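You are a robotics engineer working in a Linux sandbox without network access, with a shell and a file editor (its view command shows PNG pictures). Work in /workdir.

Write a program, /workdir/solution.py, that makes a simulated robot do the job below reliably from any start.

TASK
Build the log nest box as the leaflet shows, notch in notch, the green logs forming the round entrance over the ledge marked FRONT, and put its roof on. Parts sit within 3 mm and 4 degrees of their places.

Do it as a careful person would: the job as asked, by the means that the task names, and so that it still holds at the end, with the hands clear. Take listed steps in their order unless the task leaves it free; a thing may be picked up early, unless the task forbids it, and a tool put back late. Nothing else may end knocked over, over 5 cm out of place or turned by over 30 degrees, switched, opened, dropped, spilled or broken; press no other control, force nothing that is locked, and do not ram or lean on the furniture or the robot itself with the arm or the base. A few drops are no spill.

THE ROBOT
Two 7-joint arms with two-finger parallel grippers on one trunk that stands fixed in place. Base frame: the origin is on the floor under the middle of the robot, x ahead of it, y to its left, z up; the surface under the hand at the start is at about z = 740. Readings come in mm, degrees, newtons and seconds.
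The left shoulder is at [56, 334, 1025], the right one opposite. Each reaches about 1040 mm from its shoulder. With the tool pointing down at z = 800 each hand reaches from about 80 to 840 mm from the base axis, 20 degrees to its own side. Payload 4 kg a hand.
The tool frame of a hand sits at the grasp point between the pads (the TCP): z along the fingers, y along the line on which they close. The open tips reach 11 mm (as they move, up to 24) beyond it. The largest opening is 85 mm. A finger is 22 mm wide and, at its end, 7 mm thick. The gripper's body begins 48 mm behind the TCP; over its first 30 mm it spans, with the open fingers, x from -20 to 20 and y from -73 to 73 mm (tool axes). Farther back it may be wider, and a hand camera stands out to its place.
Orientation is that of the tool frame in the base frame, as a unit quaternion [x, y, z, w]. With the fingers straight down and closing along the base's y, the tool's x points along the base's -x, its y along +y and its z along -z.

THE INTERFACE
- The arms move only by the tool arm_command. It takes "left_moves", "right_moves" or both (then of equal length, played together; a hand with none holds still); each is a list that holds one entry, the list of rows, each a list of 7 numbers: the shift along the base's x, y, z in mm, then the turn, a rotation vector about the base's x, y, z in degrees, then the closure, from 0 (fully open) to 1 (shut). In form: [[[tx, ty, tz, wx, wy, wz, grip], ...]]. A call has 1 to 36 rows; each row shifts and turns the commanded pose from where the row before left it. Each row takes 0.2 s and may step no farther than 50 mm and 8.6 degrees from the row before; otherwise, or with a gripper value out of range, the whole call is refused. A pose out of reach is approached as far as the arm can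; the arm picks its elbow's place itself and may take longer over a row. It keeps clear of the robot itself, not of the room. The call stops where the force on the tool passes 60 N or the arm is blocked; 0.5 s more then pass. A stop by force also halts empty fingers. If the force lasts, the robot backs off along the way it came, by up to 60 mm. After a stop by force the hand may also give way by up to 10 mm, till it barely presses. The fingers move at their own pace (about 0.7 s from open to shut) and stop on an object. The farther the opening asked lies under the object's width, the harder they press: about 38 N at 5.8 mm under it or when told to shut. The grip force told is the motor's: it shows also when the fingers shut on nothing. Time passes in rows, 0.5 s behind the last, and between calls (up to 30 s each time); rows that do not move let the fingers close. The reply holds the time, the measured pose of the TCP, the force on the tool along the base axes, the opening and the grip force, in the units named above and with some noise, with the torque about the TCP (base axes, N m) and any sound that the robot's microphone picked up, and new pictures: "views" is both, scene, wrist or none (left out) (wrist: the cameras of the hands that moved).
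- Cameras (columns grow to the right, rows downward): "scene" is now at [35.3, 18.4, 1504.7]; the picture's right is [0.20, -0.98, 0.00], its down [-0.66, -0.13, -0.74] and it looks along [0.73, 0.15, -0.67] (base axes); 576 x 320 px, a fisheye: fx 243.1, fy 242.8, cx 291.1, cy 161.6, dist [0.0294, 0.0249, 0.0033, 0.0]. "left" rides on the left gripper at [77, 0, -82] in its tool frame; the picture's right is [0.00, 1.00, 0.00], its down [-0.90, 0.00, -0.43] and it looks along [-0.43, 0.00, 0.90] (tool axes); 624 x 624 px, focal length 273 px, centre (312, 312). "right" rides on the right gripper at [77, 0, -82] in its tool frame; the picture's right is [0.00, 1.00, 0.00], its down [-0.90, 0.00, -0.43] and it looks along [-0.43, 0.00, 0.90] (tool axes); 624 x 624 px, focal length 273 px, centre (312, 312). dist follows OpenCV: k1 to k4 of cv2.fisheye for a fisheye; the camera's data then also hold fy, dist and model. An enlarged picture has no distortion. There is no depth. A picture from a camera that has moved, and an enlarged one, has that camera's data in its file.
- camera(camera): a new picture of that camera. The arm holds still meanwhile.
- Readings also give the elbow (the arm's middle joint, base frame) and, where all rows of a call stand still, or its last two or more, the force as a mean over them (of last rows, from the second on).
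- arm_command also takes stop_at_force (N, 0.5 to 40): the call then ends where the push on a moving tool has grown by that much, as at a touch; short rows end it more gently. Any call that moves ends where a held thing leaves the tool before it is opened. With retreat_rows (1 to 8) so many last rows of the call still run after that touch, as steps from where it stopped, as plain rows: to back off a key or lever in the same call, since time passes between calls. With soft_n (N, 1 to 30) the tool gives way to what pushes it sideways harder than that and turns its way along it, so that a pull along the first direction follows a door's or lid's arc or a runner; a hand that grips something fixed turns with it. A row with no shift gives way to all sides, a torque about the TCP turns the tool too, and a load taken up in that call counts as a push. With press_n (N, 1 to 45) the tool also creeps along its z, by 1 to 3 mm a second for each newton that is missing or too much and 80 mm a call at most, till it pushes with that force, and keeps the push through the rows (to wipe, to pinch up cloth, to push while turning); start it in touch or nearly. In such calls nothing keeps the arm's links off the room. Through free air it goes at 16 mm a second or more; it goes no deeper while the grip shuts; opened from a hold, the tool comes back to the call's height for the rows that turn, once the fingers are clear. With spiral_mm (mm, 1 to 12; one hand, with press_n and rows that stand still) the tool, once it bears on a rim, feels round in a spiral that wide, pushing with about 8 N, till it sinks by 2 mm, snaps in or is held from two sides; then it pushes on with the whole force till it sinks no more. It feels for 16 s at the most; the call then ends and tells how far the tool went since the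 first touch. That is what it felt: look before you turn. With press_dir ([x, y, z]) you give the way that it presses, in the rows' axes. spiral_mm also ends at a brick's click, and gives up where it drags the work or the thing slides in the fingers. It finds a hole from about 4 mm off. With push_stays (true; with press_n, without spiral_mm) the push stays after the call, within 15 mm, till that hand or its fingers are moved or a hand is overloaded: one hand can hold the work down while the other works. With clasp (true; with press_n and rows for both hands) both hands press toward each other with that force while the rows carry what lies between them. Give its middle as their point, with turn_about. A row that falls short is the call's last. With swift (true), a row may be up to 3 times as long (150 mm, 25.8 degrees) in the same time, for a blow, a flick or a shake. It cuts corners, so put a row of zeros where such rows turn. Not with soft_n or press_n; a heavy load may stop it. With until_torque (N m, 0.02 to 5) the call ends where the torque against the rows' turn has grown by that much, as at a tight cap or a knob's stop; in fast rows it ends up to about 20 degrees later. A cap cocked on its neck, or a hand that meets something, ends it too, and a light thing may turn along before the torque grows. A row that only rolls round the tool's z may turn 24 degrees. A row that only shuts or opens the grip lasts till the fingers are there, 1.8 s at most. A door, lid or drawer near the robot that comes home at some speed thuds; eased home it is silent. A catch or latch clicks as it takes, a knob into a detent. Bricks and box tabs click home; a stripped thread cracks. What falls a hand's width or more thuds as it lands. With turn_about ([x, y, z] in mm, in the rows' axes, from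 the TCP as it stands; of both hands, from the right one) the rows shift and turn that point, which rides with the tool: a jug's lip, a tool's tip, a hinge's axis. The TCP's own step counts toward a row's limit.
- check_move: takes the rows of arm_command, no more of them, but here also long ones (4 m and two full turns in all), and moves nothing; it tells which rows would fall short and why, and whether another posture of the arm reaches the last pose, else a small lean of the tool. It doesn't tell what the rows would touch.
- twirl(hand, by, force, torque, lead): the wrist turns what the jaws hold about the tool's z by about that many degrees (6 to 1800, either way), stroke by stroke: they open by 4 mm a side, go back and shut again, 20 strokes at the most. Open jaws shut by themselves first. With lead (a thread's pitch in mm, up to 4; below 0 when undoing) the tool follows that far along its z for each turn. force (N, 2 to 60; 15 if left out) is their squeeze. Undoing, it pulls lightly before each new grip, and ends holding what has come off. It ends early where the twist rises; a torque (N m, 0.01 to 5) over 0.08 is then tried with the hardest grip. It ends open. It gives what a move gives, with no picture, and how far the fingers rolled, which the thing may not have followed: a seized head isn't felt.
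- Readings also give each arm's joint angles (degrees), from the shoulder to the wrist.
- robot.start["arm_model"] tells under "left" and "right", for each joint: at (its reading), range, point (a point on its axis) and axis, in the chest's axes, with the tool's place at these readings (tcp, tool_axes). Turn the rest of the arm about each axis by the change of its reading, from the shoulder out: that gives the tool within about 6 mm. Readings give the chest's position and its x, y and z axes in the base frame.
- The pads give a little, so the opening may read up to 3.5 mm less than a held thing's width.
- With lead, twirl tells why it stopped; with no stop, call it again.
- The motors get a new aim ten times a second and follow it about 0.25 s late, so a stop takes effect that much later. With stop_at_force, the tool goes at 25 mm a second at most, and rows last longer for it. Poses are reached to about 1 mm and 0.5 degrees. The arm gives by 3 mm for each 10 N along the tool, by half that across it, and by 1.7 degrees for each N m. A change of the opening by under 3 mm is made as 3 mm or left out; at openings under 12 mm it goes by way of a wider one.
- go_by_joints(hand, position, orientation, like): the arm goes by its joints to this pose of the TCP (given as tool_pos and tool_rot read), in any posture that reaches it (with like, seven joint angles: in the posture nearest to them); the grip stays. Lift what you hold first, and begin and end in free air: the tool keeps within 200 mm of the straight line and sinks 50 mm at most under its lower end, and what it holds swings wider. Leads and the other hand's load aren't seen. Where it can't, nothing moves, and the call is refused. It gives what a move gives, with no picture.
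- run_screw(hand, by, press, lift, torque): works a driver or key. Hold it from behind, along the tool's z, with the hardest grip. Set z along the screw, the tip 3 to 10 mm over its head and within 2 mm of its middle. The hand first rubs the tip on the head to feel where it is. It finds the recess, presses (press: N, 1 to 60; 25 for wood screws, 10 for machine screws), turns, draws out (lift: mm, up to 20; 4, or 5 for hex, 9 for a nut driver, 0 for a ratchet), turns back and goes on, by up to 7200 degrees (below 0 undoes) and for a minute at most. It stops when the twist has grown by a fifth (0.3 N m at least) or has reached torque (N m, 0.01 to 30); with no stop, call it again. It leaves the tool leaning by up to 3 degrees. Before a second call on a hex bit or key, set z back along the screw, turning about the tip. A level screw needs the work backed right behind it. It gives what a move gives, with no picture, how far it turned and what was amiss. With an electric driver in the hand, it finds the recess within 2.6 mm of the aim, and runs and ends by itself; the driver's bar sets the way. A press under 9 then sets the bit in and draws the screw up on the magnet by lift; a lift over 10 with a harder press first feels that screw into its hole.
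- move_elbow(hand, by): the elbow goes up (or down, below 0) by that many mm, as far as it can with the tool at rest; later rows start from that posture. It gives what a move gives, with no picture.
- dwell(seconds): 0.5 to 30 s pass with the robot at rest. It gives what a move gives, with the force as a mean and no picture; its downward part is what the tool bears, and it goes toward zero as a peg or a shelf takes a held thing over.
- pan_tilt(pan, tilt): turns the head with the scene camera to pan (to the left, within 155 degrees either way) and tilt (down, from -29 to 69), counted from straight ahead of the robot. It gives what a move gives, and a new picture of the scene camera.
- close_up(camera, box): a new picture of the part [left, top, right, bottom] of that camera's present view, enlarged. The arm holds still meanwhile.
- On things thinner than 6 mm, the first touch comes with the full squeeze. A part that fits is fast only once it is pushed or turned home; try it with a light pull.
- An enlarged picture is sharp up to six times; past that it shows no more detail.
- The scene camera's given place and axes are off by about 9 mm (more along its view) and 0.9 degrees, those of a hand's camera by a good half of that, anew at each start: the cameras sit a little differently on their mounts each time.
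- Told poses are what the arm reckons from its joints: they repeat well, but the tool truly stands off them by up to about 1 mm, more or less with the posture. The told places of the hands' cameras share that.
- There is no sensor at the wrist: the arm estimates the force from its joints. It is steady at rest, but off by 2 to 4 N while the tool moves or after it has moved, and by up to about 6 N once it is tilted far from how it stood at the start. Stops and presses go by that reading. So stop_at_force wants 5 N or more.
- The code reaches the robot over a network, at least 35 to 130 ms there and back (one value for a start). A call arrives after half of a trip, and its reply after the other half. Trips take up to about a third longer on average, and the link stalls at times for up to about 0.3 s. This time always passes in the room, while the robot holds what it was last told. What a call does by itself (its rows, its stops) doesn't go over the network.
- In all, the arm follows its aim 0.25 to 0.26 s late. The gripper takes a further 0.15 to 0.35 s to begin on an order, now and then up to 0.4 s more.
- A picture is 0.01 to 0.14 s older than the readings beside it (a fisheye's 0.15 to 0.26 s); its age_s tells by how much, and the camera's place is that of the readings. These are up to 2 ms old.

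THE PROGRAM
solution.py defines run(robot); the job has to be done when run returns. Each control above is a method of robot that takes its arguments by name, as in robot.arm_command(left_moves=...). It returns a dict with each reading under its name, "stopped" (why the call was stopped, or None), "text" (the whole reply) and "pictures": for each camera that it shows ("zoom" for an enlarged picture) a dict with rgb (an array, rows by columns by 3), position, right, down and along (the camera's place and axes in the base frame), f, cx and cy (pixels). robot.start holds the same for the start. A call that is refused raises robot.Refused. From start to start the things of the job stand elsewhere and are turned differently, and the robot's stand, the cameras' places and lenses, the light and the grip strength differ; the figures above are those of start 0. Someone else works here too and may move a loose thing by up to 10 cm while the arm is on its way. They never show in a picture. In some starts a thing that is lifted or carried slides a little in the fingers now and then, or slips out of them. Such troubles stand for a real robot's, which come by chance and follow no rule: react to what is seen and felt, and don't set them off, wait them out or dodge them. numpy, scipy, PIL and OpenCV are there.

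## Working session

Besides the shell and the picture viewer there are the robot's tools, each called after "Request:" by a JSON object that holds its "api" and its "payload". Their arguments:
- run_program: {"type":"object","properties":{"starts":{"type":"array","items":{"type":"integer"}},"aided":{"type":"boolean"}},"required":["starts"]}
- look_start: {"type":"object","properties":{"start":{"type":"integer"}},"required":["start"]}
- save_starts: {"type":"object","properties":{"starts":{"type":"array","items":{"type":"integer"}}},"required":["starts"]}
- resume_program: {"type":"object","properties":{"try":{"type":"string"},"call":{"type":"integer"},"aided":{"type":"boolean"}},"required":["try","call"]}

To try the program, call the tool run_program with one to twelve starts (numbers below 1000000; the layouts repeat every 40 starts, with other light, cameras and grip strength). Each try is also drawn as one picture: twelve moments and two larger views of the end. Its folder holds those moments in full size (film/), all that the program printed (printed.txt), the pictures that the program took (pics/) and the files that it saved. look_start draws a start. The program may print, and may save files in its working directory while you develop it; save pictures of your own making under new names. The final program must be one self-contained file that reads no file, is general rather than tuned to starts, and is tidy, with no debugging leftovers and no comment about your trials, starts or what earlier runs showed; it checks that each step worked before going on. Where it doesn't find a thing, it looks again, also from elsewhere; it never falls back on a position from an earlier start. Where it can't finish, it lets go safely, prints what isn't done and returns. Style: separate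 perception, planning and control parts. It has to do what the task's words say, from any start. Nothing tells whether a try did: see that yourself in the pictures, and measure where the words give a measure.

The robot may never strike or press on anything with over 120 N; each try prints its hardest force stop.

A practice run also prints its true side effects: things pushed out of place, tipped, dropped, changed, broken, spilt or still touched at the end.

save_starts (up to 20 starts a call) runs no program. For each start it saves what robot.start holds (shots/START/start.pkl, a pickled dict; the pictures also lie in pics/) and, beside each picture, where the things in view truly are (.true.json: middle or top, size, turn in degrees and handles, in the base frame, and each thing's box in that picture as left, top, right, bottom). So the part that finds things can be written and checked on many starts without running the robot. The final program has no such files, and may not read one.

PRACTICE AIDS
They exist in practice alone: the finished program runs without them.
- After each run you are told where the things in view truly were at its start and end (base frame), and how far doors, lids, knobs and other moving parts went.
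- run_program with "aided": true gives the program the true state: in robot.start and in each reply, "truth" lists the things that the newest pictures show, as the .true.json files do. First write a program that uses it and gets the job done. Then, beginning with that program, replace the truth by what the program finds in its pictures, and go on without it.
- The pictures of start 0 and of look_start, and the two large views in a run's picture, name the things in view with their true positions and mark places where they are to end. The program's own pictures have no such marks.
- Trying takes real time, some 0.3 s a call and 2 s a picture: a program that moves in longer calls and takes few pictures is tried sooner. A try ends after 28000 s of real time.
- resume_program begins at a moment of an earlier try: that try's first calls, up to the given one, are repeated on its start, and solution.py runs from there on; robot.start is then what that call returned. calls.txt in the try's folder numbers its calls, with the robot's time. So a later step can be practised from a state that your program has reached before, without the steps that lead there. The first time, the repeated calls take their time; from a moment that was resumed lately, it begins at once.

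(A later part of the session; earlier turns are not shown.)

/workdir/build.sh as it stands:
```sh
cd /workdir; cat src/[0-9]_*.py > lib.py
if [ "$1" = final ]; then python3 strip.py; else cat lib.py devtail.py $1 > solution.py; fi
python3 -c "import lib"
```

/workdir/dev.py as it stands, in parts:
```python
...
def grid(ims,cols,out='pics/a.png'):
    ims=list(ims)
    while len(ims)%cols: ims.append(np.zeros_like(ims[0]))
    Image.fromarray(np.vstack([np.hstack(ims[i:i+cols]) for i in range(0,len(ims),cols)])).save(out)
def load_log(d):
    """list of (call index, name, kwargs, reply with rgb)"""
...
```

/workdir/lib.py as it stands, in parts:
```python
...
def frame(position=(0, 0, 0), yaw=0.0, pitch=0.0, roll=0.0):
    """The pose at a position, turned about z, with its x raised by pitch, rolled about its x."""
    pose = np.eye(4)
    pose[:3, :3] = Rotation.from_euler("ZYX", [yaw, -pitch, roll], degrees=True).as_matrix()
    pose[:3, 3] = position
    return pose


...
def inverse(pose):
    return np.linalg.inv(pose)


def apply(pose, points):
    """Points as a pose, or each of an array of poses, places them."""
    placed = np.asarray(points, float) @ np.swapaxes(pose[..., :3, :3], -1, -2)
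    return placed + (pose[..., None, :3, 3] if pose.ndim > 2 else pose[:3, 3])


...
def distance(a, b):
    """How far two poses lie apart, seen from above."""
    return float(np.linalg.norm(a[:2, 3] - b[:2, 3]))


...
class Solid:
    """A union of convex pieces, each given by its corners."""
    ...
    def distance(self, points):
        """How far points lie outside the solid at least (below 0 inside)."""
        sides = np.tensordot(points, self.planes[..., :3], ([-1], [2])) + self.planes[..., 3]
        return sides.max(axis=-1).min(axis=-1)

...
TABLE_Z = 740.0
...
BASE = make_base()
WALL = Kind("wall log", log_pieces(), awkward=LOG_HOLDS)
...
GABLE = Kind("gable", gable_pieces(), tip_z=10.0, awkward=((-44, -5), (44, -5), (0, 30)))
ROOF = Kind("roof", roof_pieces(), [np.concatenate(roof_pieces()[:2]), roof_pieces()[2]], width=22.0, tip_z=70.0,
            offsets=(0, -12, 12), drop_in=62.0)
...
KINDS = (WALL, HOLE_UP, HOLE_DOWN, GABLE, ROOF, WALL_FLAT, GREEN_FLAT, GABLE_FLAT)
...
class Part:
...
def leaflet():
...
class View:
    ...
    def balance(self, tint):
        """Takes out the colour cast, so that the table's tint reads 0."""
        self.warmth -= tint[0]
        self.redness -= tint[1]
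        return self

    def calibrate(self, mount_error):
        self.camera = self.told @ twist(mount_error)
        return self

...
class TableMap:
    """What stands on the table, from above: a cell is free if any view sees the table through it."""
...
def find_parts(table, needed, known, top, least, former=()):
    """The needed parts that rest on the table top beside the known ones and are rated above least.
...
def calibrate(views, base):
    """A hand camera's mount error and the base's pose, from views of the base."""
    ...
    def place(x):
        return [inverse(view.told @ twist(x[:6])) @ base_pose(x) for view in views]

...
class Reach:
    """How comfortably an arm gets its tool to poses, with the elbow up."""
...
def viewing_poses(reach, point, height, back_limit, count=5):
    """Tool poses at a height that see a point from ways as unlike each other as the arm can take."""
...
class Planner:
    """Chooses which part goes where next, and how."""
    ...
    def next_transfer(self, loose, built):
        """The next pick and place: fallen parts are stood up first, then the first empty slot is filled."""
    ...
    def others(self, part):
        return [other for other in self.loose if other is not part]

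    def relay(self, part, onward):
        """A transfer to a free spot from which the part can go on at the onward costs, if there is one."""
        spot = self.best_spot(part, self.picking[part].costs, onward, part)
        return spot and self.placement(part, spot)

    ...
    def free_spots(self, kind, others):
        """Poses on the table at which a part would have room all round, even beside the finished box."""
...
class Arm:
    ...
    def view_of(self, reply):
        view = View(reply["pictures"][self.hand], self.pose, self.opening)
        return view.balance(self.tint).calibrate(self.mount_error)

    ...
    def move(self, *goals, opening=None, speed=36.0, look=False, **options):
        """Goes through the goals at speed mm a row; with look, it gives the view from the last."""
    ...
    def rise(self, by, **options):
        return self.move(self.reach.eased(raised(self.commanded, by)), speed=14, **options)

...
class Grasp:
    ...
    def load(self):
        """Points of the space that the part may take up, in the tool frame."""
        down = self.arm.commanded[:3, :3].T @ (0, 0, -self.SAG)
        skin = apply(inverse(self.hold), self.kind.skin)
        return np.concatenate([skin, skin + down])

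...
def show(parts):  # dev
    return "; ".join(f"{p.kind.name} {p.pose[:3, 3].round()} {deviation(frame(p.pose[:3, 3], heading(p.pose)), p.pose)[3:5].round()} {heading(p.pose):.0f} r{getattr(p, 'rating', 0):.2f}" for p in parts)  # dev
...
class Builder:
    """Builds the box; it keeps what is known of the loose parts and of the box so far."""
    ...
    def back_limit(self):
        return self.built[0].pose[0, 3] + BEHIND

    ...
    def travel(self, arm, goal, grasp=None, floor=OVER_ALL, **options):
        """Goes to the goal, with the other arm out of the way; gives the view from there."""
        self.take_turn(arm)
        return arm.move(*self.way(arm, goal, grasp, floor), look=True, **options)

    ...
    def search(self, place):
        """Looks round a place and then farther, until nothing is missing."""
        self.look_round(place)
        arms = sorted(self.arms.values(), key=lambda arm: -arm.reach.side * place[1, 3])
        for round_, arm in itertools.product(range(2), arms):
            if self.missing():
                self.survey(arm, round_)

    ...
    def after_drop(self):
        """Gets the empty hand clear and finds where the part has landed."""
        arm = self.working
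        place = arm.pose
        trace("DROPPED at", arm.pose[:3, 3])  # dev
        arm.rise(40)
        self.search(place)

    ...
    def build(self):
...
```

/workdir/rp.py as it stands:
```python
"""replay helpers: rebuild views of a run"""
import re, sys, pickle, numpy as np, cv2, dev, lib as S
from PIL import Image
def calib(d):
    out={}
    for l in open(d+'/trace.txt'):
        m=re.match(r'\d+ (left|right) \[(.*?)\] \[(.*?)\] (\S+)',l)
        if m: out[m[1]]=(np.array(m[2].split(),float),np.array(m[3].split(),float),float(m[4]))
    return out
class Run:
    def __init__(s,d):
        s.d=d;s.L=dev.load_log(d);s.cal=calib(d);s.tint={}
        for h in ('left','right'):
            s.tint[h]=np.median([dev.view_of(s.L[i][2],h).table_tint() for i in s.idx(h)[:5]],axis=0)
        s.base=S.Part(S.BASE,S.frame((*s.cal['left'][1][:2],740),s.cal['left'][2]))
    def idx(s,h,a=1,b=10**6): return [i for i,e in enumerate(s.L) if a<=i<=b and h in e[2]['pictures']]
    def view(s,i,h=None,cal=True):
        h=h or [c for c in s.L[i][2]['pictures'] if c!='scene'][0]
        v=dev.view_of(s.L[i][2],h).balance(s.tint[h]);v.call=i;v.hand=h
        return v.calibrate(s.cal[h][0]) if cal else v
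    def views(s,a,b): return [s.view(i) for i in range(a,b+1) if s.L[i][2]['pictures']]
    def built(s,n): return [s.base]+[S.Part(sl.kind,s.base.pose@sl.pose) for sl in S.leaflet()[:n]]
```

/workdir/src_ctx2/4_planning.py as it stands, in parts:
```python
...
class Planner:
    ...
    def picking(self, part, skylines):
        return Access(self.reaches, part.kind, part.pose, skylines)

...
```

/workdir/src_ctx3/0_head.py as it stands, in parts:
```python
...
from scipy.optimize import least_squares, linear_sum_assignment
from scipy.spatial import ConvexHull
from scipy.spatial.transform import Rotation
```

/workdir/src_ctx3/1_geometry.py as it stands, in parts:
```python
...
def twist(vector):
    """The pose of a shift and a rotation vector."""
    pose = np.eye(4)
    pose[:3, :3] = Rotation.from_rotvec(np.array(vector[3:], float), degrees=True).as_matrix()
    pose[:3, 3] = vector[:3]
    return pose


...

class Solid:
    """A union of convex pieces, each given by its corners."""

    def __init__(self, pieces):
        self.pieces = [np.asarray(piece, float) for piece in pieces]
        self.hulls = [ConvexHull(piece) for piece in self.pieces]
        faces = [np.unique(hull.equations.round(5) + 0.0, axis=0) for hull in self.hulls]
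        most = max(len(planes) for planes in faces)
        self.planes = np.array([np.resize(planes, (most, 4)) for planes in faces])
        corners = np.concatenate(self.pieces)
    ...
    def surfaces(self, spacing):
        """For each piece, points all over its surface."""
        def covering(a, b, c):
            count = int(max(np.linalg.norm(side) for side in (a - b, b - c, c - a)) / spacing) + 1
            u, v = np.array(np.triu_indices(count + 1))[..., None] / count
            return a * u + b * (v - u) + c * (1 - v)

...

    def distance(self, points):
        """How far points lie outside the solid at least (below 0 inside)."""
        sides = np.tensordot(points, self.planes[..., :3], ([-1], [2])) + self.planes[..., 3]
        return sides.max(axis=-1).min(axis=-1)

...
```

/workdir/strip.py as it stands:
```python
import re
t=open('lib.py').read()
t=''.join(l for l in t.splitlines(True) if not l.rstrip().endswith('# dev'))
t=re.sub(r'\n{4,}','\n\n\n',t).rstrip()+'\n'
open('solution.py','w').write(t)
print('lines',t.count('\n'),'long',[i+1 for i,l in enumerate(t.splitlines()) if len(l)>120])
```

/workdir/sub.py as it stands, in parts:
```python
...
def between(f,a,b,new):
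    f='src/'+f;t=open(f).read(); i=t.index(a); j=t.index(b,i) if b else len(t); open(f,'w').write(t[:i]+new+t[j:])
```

```bash
cd /workdir && cat > devtail.py <<'E'


# ---- development recorder (not part of the final program)
import pickle, base64, resource, time
_run = run
_STATE = None
class _Rec:
    def __init__(s, r):
        s._r = r; s.start = dict(_STATE['start'], **r.start) if _STATE else r.start
        s.Refused = r.Refused; s.log = [('start', {}, s._strip(s.start))]
    def _strip(s, r):
        d = {k: v for k, v in r.items() if k not in ('pictures', 'text')}
        d['pictures'] = {c: {k: v for k, v in p.items() if k != 'rgb'} for c, p in r.get('pictures', {}).items()}
        return d
    def __getattr__(s, name):
        f = getattr(s._r, name)
        def call(**kw):
            r = f(**kw); s.log.append((name, kw, s._strip(r))); return r
        return call
def _state(b, rec):
    return dict(call=len(rec.log) - 1, start=rec.log[0][2], cal={h: (a.mount_error, a.tint) for h, a in b.arms.items()}, bases=dict(b.bases),
                top=b.planner.top.pieces, built=len(b.built), loose=[(KINDS.index(p.kind), p.pose.copy()) for p in b.loose],
                working=b.working and b.working.hand, closure={h: a.closure for h, a in b.arms.items()})
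def _restore(b, st):
    for h, (m, t) in st['cal'].items(): b.arms[h].mount_error, b.arms[h].tint = m, t
    b.bases = st['bases']
    b.planner = Planner({h: a.reach for h, a in b.arms.items()}, Part(BASE, b.bases['left']), Solid(st['top']))
    b.built = b.planner.finished[:st['built']]
    b.loose = [Part(KINDS[k], p) for k, p in st['loose']]
    b.working = b.arms.get(st['working'])
def run(robot):
    global trace, _REC
    _REC = rec = _Rec(robot); out = open('trace.txt', 'w'); np.set_printoptions(suppress=True, linewidth=200)
    states = []
    def trace(*words):
        print(len(rec.log) - 1, *[np.round(w, 1) if isinstance(w, np.ndarray) else round(float(w), 2) if isinstance(w, (float, np.floating)) else w for w in words], file=out, flush=True)
    init = Builder.__init__
    def remember(self, *a):
        init(self, *a); rec.builder = self
    Builder.__init__ = remember
    def dumping(cls, name):
        f = getattr(cls, name)
        def g(self, *a, **k):
            states.append(dict(_state(rec.builder, rec), at=name, args=[x for x in a if isinstance(x, np.ndarray)])); return f(self, *a, **k)
        setattr(cls, name, g)
    dumping(Planner, 'next_transfer'); dumping(Builder, 'after_drop'); dumping(Builder, 'search')
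    if _STATE:
        def bearings(self):
            _restore(self, _STATE)
            if _STATE['at'] == 'after_drop': self.after_drop()
            if _STATE['at'] == 'search': self.search(*_STATE['args'])
        Builder.get_bearings = bearings
    try:
        _run(rec)
    finally:
        trace('END', resource.getrusage(resource.RUSAGE_SELF).ru_maxrss // 1000, 'MB', round(time.process_time()), 's cpu')
        pickle.dump(rec.log, open('log.pkl', 'wb')); pickle.dump(states, open('states.pkl', 'wb'))
E
cat > resume.py <<'E'
"""python3 resume.py RUN CALL [test.py]: solution.py that goes on from the state dumped at that call"""
import sys, pickle, base64, os
def embed(st, test=''):
    os.system('sh build.sh '+test)
    open('solution.py','a').write('\n_STATE = pickle.loads(base64.b64decode(%r))\n' % base64.b64encode(pickle.dumps(st)))
if __name__=='__main__':
    S=pickle.load(open(f'runs/{sys.argv[1]}/states.pkl','rb'))
    st=[s for s in S if s['call']==int(sys.argv[2])]
    if not st: print([(s['call'],s['at'][:5]) for s in S])
    else: embed(st[0],*sys.argv[3:]);print(st[0]['at'])
E
cat > test_stereo.py <<'E'

def _build(self):
    _restore(self, _STATE)
    arm = self.working; place = arm.pose
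    arm.rise(40)
    point = (*place[:2, 3], TABLE_Z + 40)
    for pose in viewing_poses(arm.reach, point, TABLE_Z + 220, self.back_limit()):
        self.travel(arm, pose, opening=85)
        arm.move(pose @ frame((0, 30, 0)), look=True)
        arm.move(pose @ frame((-27, 0, -13)), look=True)
Builder.build = _build
E
cat > t31.py <<'E'
from rp import *
from lib import *
import resume
d,n,h=sys.argv[1],int(sys.argv[2]),sys.argv[3]
R=Run('runs/'+d)
top=TableMap(R.views(1,23)).top()
st=dict(start=R.L[0][2],cal={h:(R.cal[h][0],R.tint[h]) for h in R.cal},bases={h:frame((*R.cal[h][1][:2],740),R.cal[h][2]) for h in R.cal},top=top.pieces,built=n,loose=[],working=h,at='x')
resume.embed(st,'test_stereo.py')
E
grep -E "step" runs/012_start0/trace.txt | awk '$1<170' | tail -2 | cut -c1-80;  grep -E "step" runs/012_start50/trace.txt | awk '$1<132' | tail -2 | cut -c1-80; python3 t31.py 012_start0 11 left
```

```text
150 step 6, front green log up right [556.2 -47.1] [-12.4  10.  180. ] [-26.4  -
160 step 7, left wall log wall left [540.8 467.8] [ -2.7   0.  180. ] [ 0. -0. 1
116 step 5, right wall log wall right [ 532.7 -305.1] [  3.8   0.  180. ] [-0.  
125 step 6, back wall log wall right [520.1 210.9] [  4.9  30.  180. ] [-7.  -0.
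```

Request:
{"api": "resume_program", "payload": {"try": "012_start0", "call": 167}}

```text
start 0: the program ran to its end; ended at 508 s after 16 calls; force stops 0; side effects: none; picture: runs/013_start0/film.png
truly, at the start (base frame, mm): wall log middle [528.0, 248.0, 756.0], turned 4.0 degrees; wall log middle [531.0, 306.0, 756.0], turned -1.0 degrees; wall log middle [518.0, 360.0, 756.0], turned -10.0 degrees; wall log middle [516.0, 424.0, 756.0], turned 0.0 degrees; wall log middle [541.0, 468.0, 756.0], turned -3.0 degrees; wall log middle [515.0, 550.0, 756.0], turned 1.0 degrees; wall log middle [719.0, 229.0, 756.0], turned 11.0 degrees; wall log middle [716.0, 310.0, 756.0], turned 3.0 degrees; entrance log middle [556.0, -48.0, 756.0], turned -12.0 degrees; wall log middle [747.0, 368.0, 756.0], turned -2.0 degrees; wall log middle [711.0, 414.0, 756.0], turned 3.0 degrees; wall log middle [729.0, 465.0, 756.0], turned -2.0 degrees; entrance log middle [544.0, -110.0, 756.0], turned 0.0 degrees; wall log middle [777.0, 514.0, 756.0], turned 7.0 degrees; wall log middle [570.0, -156.0, 756.0], turned -7.0 degrees; wall log middle [573.0, -206.0, 756.0], turned -2.0 degrees
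truly, at the end (base frame, mm): wall log middle [607.0, 100.0, 772.0], turned 90.0 degrees; wall log middle [666.0, 158.0, 789.0], turned 0.0 degrees; wall log middle [666.0, 42.0, 789.0], turned 0.0 degrees; wall log middle [666.0, 42.0, 822.0], turned 0.0 degrees; wall log middle [649.0, 196.0, 767.0], turned -1.0 degrees; wall log middle [603.0, -470.0, 756.0], turned -30.0 degrees; wall log middle [723.0, 100.0, 772.0], turned -90.0 degrees; entrance log middle [608.0, 100.0, 838.0], turned 90.0 degrees; wall log middle [723.0, 100.0, 805.0], turned -90.0 degrees; wall log middle [665.0, 158.0, 822.0], turned 0.0 degrees; wall log middle [723.0, 100.0, 838.0], turned -90.0 degrees; entrance log middle [544.0, -110.0, 756.0], turned 0.0 degrees; wall log middle [777.0, 514.0, 756.0], turned 7.0 degrees; wall log middle [607.0, 100.0, 805.0], turned 90.0 degrees; wall log middle [573.0, -206.0, 756.0], turned -2.0 degrees; gable middle [665.0, -421.0, 776.0], turned 131.0 degrees
```

```bash
cd /workdir && python3 t31.py 012_start50 9 right
```

```text
(no output)
```

Request:
{"api": "resume_program", "payload": {"try": "012_start50", "call": 131}}

```text
start 50: the program ran to its end; ended at 423 s after 16 calls; force stops 0; side effects: none; picture: runs/014_start50/film.png
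truly, at the start (base frame, mm): wall log middle [546.0, 95.0, 756.0], turned -9.0 degrees; wall log middle [519.0, 159.0, 756.0], turned -6.0 degrees; wall log middle [519.0, 211.0, 756.0], turned 5.0 degrees; wall log middle [521.0, 273.0, 756.0], turned -1.0 degrees; wall log middle [540.0, 318.0, 756.0], turned -4.0 degrees; wall log middle [559.0, 410.0, 756.0], turned -6.0 degrees; wall log middle [762.0, 96.0, 756.0], turned 3.0 degrees; wall log middle [757.0, 168.0, 756.0], turned -2.0 degrees; entrance log middle [518.0, -173.0, 756.0], turned 8.0 degrees; wall log middle [714.0, 222.0, 756.0], turned -1.0 degrees; wall log middle [707.0, 268.0, 756.0], turned -2.0 degrees; wall log middle [730.0, 313.0, 756.0], turned 1.0 degrees; entrance log middle [528.0, -256.0, 756.0], turned -2.0 degrees; wall log middle [779.0, 390.0, 756.0], turned -4.0 degrees; wall log middle [533.0, -306.0, 756.0], turned 4.0 degrees; wall log middle [587.0, -365.0, 756.0], turned -5.0 degrees
truly, at the end (base frame, mm): wall log middle [724.0, -50.0, 772.0], turned 90.0 degrees; wall log middle [723.0, -49.0, 805.0], turned 90.0 degrees; wall log middle [630.0, 68.0, 764.0], turned 33.0 degrees; wall log middle [521.0, 273.0, 756.0], turned -1.0 degrees; wall log middle [607.0, -49.0, 805.0], turned -90.0 degrees; wall log middle [559.0, 410.0, 756.0], turned -6.0 degrees; wall log middle [665.0, -108.0, 789.0], turned 0.0 degrees; wall log middle [607.0, -50.0, 772.0], turned -90.0 degrees; entrance log middle [518.0, -173.0, 756.0], turned 8.0 degrees; wall log middle [666.0, 8.0, 789.0], turned 0.0 degrees; wall log middle [665.0, 9.0, 822.0], turned 0.0 degrees; wall log middle [730.0, 316.0, 756.0], turned 0.0 degrees; entrance log middle [528.0, -256.0, 756.0], turned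 -2.0 degrees; wall log middle [779.0, 390.0, 756.0], turned -4.0 degrees; wall log middle [665.0, -107.0, 822.0], turned 0.0 degrees; wall log middle [587.0, -365.0, 756.0], turned -5.0 degrees
```

```bash
cd /workdir && cat > t32.py <<'E'
from rp import *
from lib import *
import time
def depth_points(view, mates, near=90, far=420):
    size=view.rgb.shape[1::-1]
    K=np.array([[view.focal,0,view.centre[0]],[0,view.focal,view.centre[1]],[0,0,1]])
    def texture(v):
        g=cv2.GaussianBlur(np.log(v.rgb+15).mean(axis=2),(0,0),0.7)
        g=g-cv2.GaussianBlur(g,(0,0),2.5)
        return g/np.sqrt(cv2.GaussianBlur(g*g,(0,0),2.5)+0.006**2)
    ref=texture(view);others=[texture(m) for m in mates]
    inv=np.linspace(1/far,1/near,110)
    costs=np.zeros((len(inv),*ref.shape),np.float32)
    for m,o in zip(mates,others):
        rel=inverse(m.camera)@view.camera
        for c,w in zip(costs,inv):
            H=K@(rel[:3,:3]+np.outer(rel[:3,3],(0,0,w)))@np.linalg.inv(K)
            wp=cv2.warpPerspective(o,H,size,flags=cv2.INTER_LINEAR|cv2.WARP_INVERSE_MAP)
            c+=cv2.GaussianBlur(np.minimum((wp-ref)**2,2),(0,0),2.2)/len(mates)
    best=costs.argmin(0).clip(1,len(inv)-2)
    a,b,c=(np.take_along_axis(costs,(best+k)[None],0)[0] for k in (-1,0,1))
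    sub=best+(0.5*(a-c)/(a-2*b+c+1e-6)).clip(-1,1)
    for k in range(-3,4): np.put_along_axis(costs,(best+k).clip(0,len(inv)-1)[None],9,0)
    good=b<0.6*costs.min(0)
    depth=1/np.interp(sub,range(len(inv)),inv)
    g=np.stack(np.meshgrid(*map(np.arange,size)),-1)
    P=apply(view.camera,np.dstack([(g-view.centre)/view.focal,np.ones(size[::-1])])*depth[...,None])
    return P,good
def load(d,src):
    R0=Run(src);L=dev.load_log(d)
    V=[dev.view_of(r,h).balance(R0.tint[h]).calibrate(R0.cal[h][0]) for n,k,r in L[1:] for h in r['pictures']]
    return R0,V
if __name__=='__main__':
  ims=[]
  for d,src,n in (('runs/013_start0','runs/012_start0',10),('runs/014_start50','runs/012_start50',8)):
    R0,V=load(d,src);built=R0.built(n);row=[[],[]]
    for i in range(0,15,3):
        t=time.time();P,good=depth_points(V[i],V[i+1:i+3]);
        good&=V[i].warmth>0.25
        pts=P[good];dist=np.min([p.kind.shape.distance(apply(inverse(p.pose),pts)) for p in built],axis=0)
        print(round(time.time()-t,1),good.sum(),np.percentile(dist[dist<8],[5,25,50,75,95]))
        col=cv2.applyColorMap(np.uint8(((P[...,2]-735)*1.9).clip(0,255)),cv2.COLORMAP_TURBO)[...,::-1]*good[...,None]
        im=V[i].rgb.astype(np.uint8);m=np.zeros(good.shape,bool);m[good]=dist>4;im[m]=(255,0,255)
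        row[0].append(col[:400,112:512]);row[1].append(im[:400,112:512])
    ims+=row[0]+row[1]
  dev.grid(ims,5)
E
python3 t32.py
```

```text
1.4 50110 [-4.37 -2.43 -1.    0.32  2.95]
1.1 51876 [-2.98 -1.14  0.09  1.69  4.98]
1.1 31626 [-2.75 -0.91  0.05  1.29  4.18]
1.4 71067 [-3.29 -0.79  0.7   2.56  5.47]
1.5 57248 [-3.13 -1.11 -0.16  1.2   3.97]
1.2 51127 [-3.89 -1.17  0.21  1.8   4.47]
1.3 59427 [-3.04 -0.62  0.73  2.32  5.38]
1.1 45645 [-4.82 -2.43 -0.6   1.39  5.  ]
1.0 43833 [-3.41 -0.95  0.66  2.29  5.07]
1.1 45444 [-4.34 -1.75 -0.15  1.51  5.13]
```

View /workdir/pics/a.png

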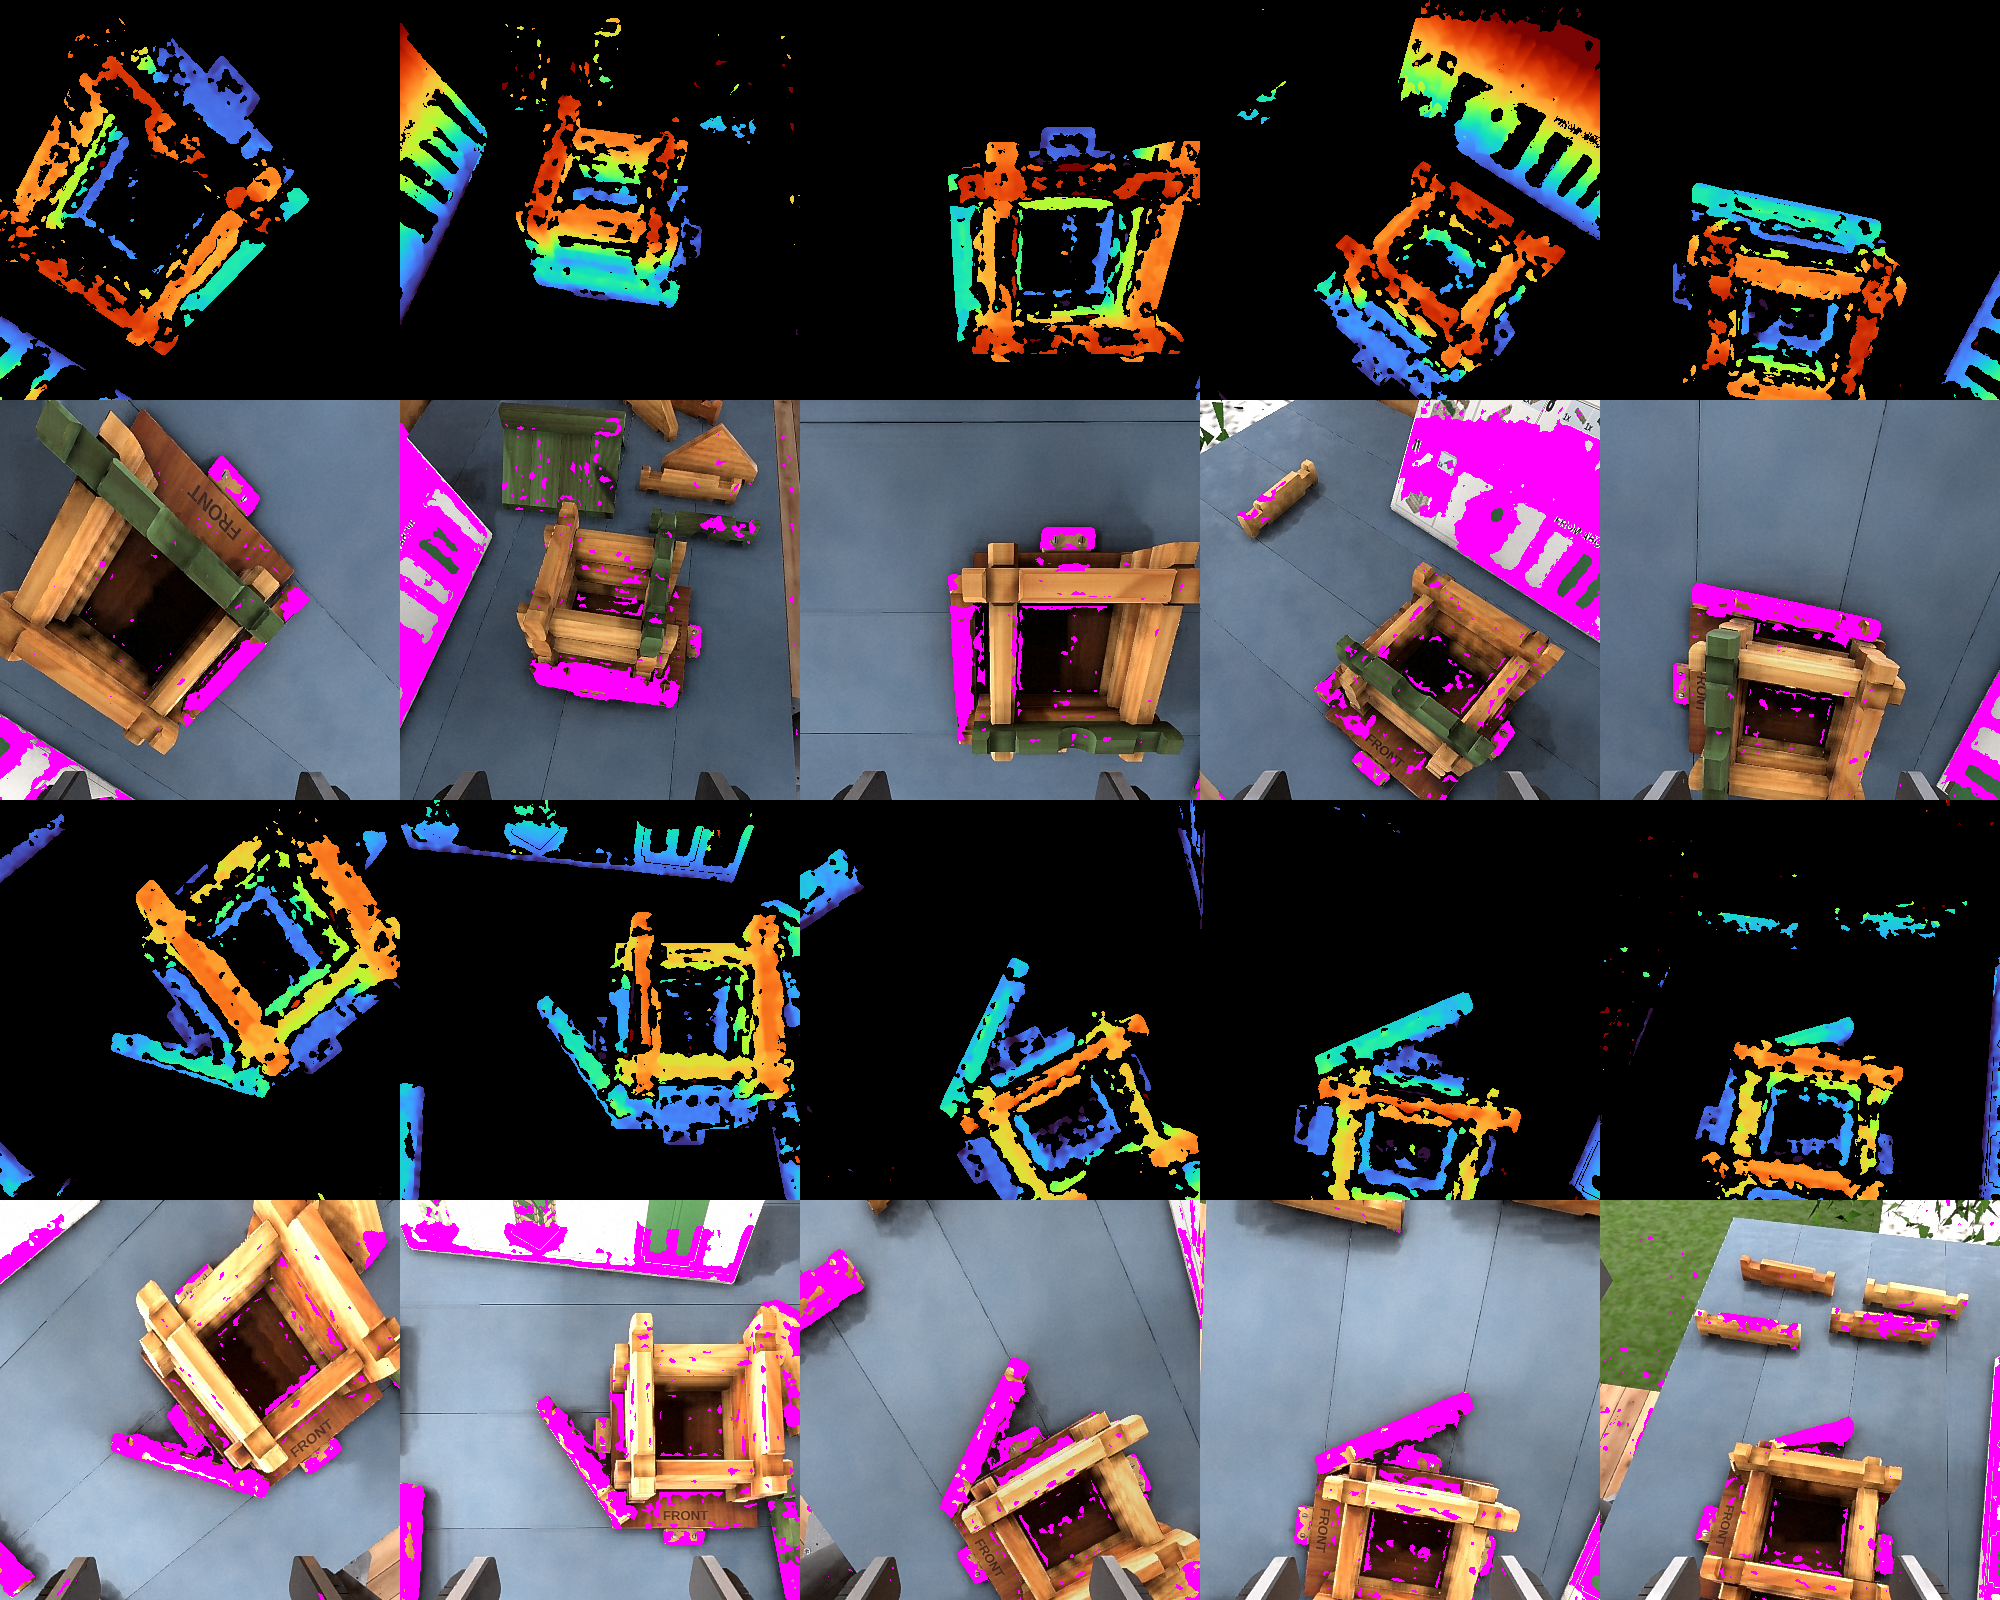

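```bash
cd /workdir
cat > t33.py <<'E'
from rp import *
from lib import *
import time,resource
mem=lambda:resource.getrusage(resource.RUSAGE_SELF).ru_maxrss//1000
print(mem())
R=Run('runs/012_start45');V=R.views(1,23);print('views',mem())
T=TableMap(V);top=T.top();print('top',mem())
pl=Planner({h:Reach(R.L[0][2],h) for h in ('left','right')},R.base,top);print('planner',mem())
t=time.time();F=find_parts(T,[s.kind for s in leaflet()],[R.base],top,0.42);print('find',mem(),time.time()-t)
loose=[p for p in F if p.kind in (GABLE,ROOF) or (abs(p.pose[0,3]-585)<5 and 160<p.pose[1,3]<220)]
print(show(loose))
built=pl.finished[:15]
t=time.time();print(pl.next_transfer(loose,built),mem(),time.time()-t)
for p in loose: print(p.kind.name,pl.picking[p].costs.min(axis=1))
for s in pl.slots[14:]: print(s.name,pl.placing[s].costs.min(axis=1))
p=loose[0]
for p in loose:
  if p.kind is WALL:
    print((pl.picking[p].costs+pl.placing[pl.slots[14]].costs).min(), pl.relay(p,pl.placing[pl.slots[14]].costs),mem())
    sp=pl.free_spots(WALL,pl.others(p));print(len(sp),mem())
E
python3 t33.py
```

```text
149
views 271
top 311
planner 433
find 433 16.85202693939209
gable [ 560. -429.  756.] [-0.  0.] 2 r0.89; gable [ 567. -545.  756.] [ 0. -0.] 68 r0.86; wall [585. 173. 756.] [ 0. -0.] -1 r0.84; wall [585. 209. 756.] [-0.  0.] -1 r0.83; roof [ 796. -370.  740.] [ 0. -0.] -2 r0.79
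None 433 0.09827256202697754
gable [ inf 0.05]
gable [ inf 0.42]
wall [inf inf]
wall [inf inf]
roof [ inf 0.02]
step 9, left wall log [0.06 0.06]
step 9, right wall log [0.22 0.03]
step 10, back gable [6.58 5.31]
step 10, front gable [0.33 0.23]
step 11, roof [0.29 0.13]
inf None 433
627 433
inf None 433
651 433
```

```bash
cd /workdir && cat sub.py && python3 - <<'E'
from sub import *
# ---- geometry: faces with normals, twist on arrays
sub('1_geometry','''    """The pose of a shift and a rotation vector."""
    pose = np.eye(4)
    pose[:3, :3] = Rotation.from_rotvec(np.array(vector[3:], float), degrees=True).as_matrix()
    pose[:3, 3] = vector[:3]
    return pose''','''    """The pose of a shift and a rotation vector, or the poses of an array of them."""
    vector = np.array(vector, float)
    pose = np.tile(np.eye(4), (*vector.shape[:-1], 1, 1))
    pose[..., :3, :3] = Rotation.from_rotvec(vector[..., 3:], degrees=True).as_matrix()
    pose[..., :3, 3] = vector[..., :3]
    return pose''')
between('1_geometry','class Solid:','    """A union of convex','''def covering(triangle, spacing):
    """Points all over a triangle."""
    a, b, c = triangle
    count = int(max(np.linalg.norm(side) for side in (a - b, b - c, c - a)) / spacing) + 1
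    u, v = np.array(np.triu_indices(count + 1))[..., None] / count
    return a * u + b * (v - u) + c * (1 - v)


def thinned(points, spacing):
    """One row for each cell of a grid that the rows of points fall in."""
    return points[np.unique(np.round(points / spacing), axis=0, return_index=True)[1]]


class Solid:
''')
between('1_geometry','        def covering(a, b, c):','    def distance(self, points):','''        faces = [[covering(piece[face], spacing) for face in hull.simplices]
                 for piece, hull in zip(self.pieces, self.hulls)]
        return [np.concatenate([piece, thinned(np.concatenate(points), spacing / 1.5)])
                for piece, points in zip(self.pieces, faces)]

    @functools.cached_property
    def facets(self):
        """A search tree of points on the outside, and the normals there."""
        faces = [(covering(piece[face], 2.0), plane[:3]) for piece, hull in zip(self.pieces, self.hulls)
                 for face, plane in zip(hull.simplices, hull.equations)]
        rows = np.concatenate([np.hstack([points, np.broadcast_to(normal, points.shape)]) for points, normal in faces])
        rows = thinned(rows, (2, 2, 2, 0.3, 0.3, 0.3))
        rows = rows[self.distance(rows[:, :3] + 0.5 * rows[:, 3:]) > 0.3]
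        return KDTree(rows[:, :3]), rows[:, 3:]

''')
sub('0_head','import ConvexHull','import ConvexHull, KDTree')
E
sed -n 60,110p src/1_geometry.py
```

```text
def sub(f,a,b):
    f='src/'+f;t=open(f).read(); assert t.count(a)==1,(f,a,t.count(a)); open(f,'w').write(t.replace(a,b))
def between(f,a,b,new):
    f='src/'+f;t=open(f).read(); i=t.index(a); j=t.index(b,i) if b else len(t); open(f,'w').write(t[:i]+new+t[j:])
def wrap(angle, period=360.0):
    return (angle + period / 2) % period - period / 2


def box(xs, ys, zs):
    return np.array(list(itertools.product(xs, ys, zs)), float)


class Solid:
    """A union of convex pieces, each given by its corners."""

    def __init__(self, pieces):
        self.pieces = [np.asarray(piece, float) for piece in pieces]
        self.hulls = [ConvexHull(piece) for piece in self.pieces]
        faces = [np.unique(hull.equations.round(5) + 0.0, axis=0) for hull in self.hulls]
        most = max(len(planes) for planes in faces)
        self.planes = np.array([np.resize(planes, (most, 4)) for planes in faces])
        corners = np.concatenate(self.pieces)
        self.low, self.high = corners.min(axis=0), corners.max(axis=0)

    def surfaces(self, spacing):
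        """For each piece, points all over its surface."""
        def covering(a, b, c):
            count = int(max(np.linalg.norm(side) for side in (a - b, b - c, c - a)) / spacing) + 1
            u, v = np.array(np.triu_indices(count + 1))[..., None] / count
            return a * u + b * (v - u) + c * (1 - v)

        def thinned(points):
            return points[np.unique(np.round(points * 1.5 / spacing), axis=0, return_index=True)[1]]

        return [np.concatenate([piece, thinned(np.concatenate([covering(*piece[face]) for face in hull.simplices]))])
                for piece, hull in zip(self.pieces, self.hulls)]

    def distance(self, points):
        """How far points lie outside the solid at least (below 0 inside)."""
        sides = np.tensordot(points, self.planes[..., :3], ([-1], [2])) + self.planes[..., 3]
        return sides.max(axis=-1).min(axis=-1)

    def hides(self, eye, points, margin=-0.3):
        """Which points the solid, grown by margin, hides from the eye."""
        hidden = np.zeros(len(points), bool)
        rays = points - eye
        with np.errstate(divide="ignore", invalid="ignore"):
            low, high = (self.low - margin - eye) / rays, (self.high + margin - eye) / rays
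            enter = np.minimum(low, high).max(axis=1)
            near = (enter < np.maximum(low, high).min(axis=1)) & (enter < 1)
            at_eye = self.planes[..., :3] @ eye + self.planes[..., 3] - margin
            rate = np.tensordot(rays[near], self.planes[..., :3], ([-1], [2]))
            crossing = -at_eye / rate
        enter = np.where(rate < 0, crossing, 0.0).max(axis=2).clip(0)
        leave = np.where(rate >= 0, crossing, 1.0).min(axis=2).clip(max=1)Traceback (most recent call last):
  File "<stdin>", line 3, in <module>
  File "/workdir/sub.py", line 2, in sub
    f='src/'+f;t=open(f).read(); assert t.count(a)==1,(f,a,t.count(a)); open(f,'w').write(t.replace(a,b))
                 ~~~~^^^
FileNotFoundError: [Errno 2] No such file or directory: 'src/1_geometry'
```

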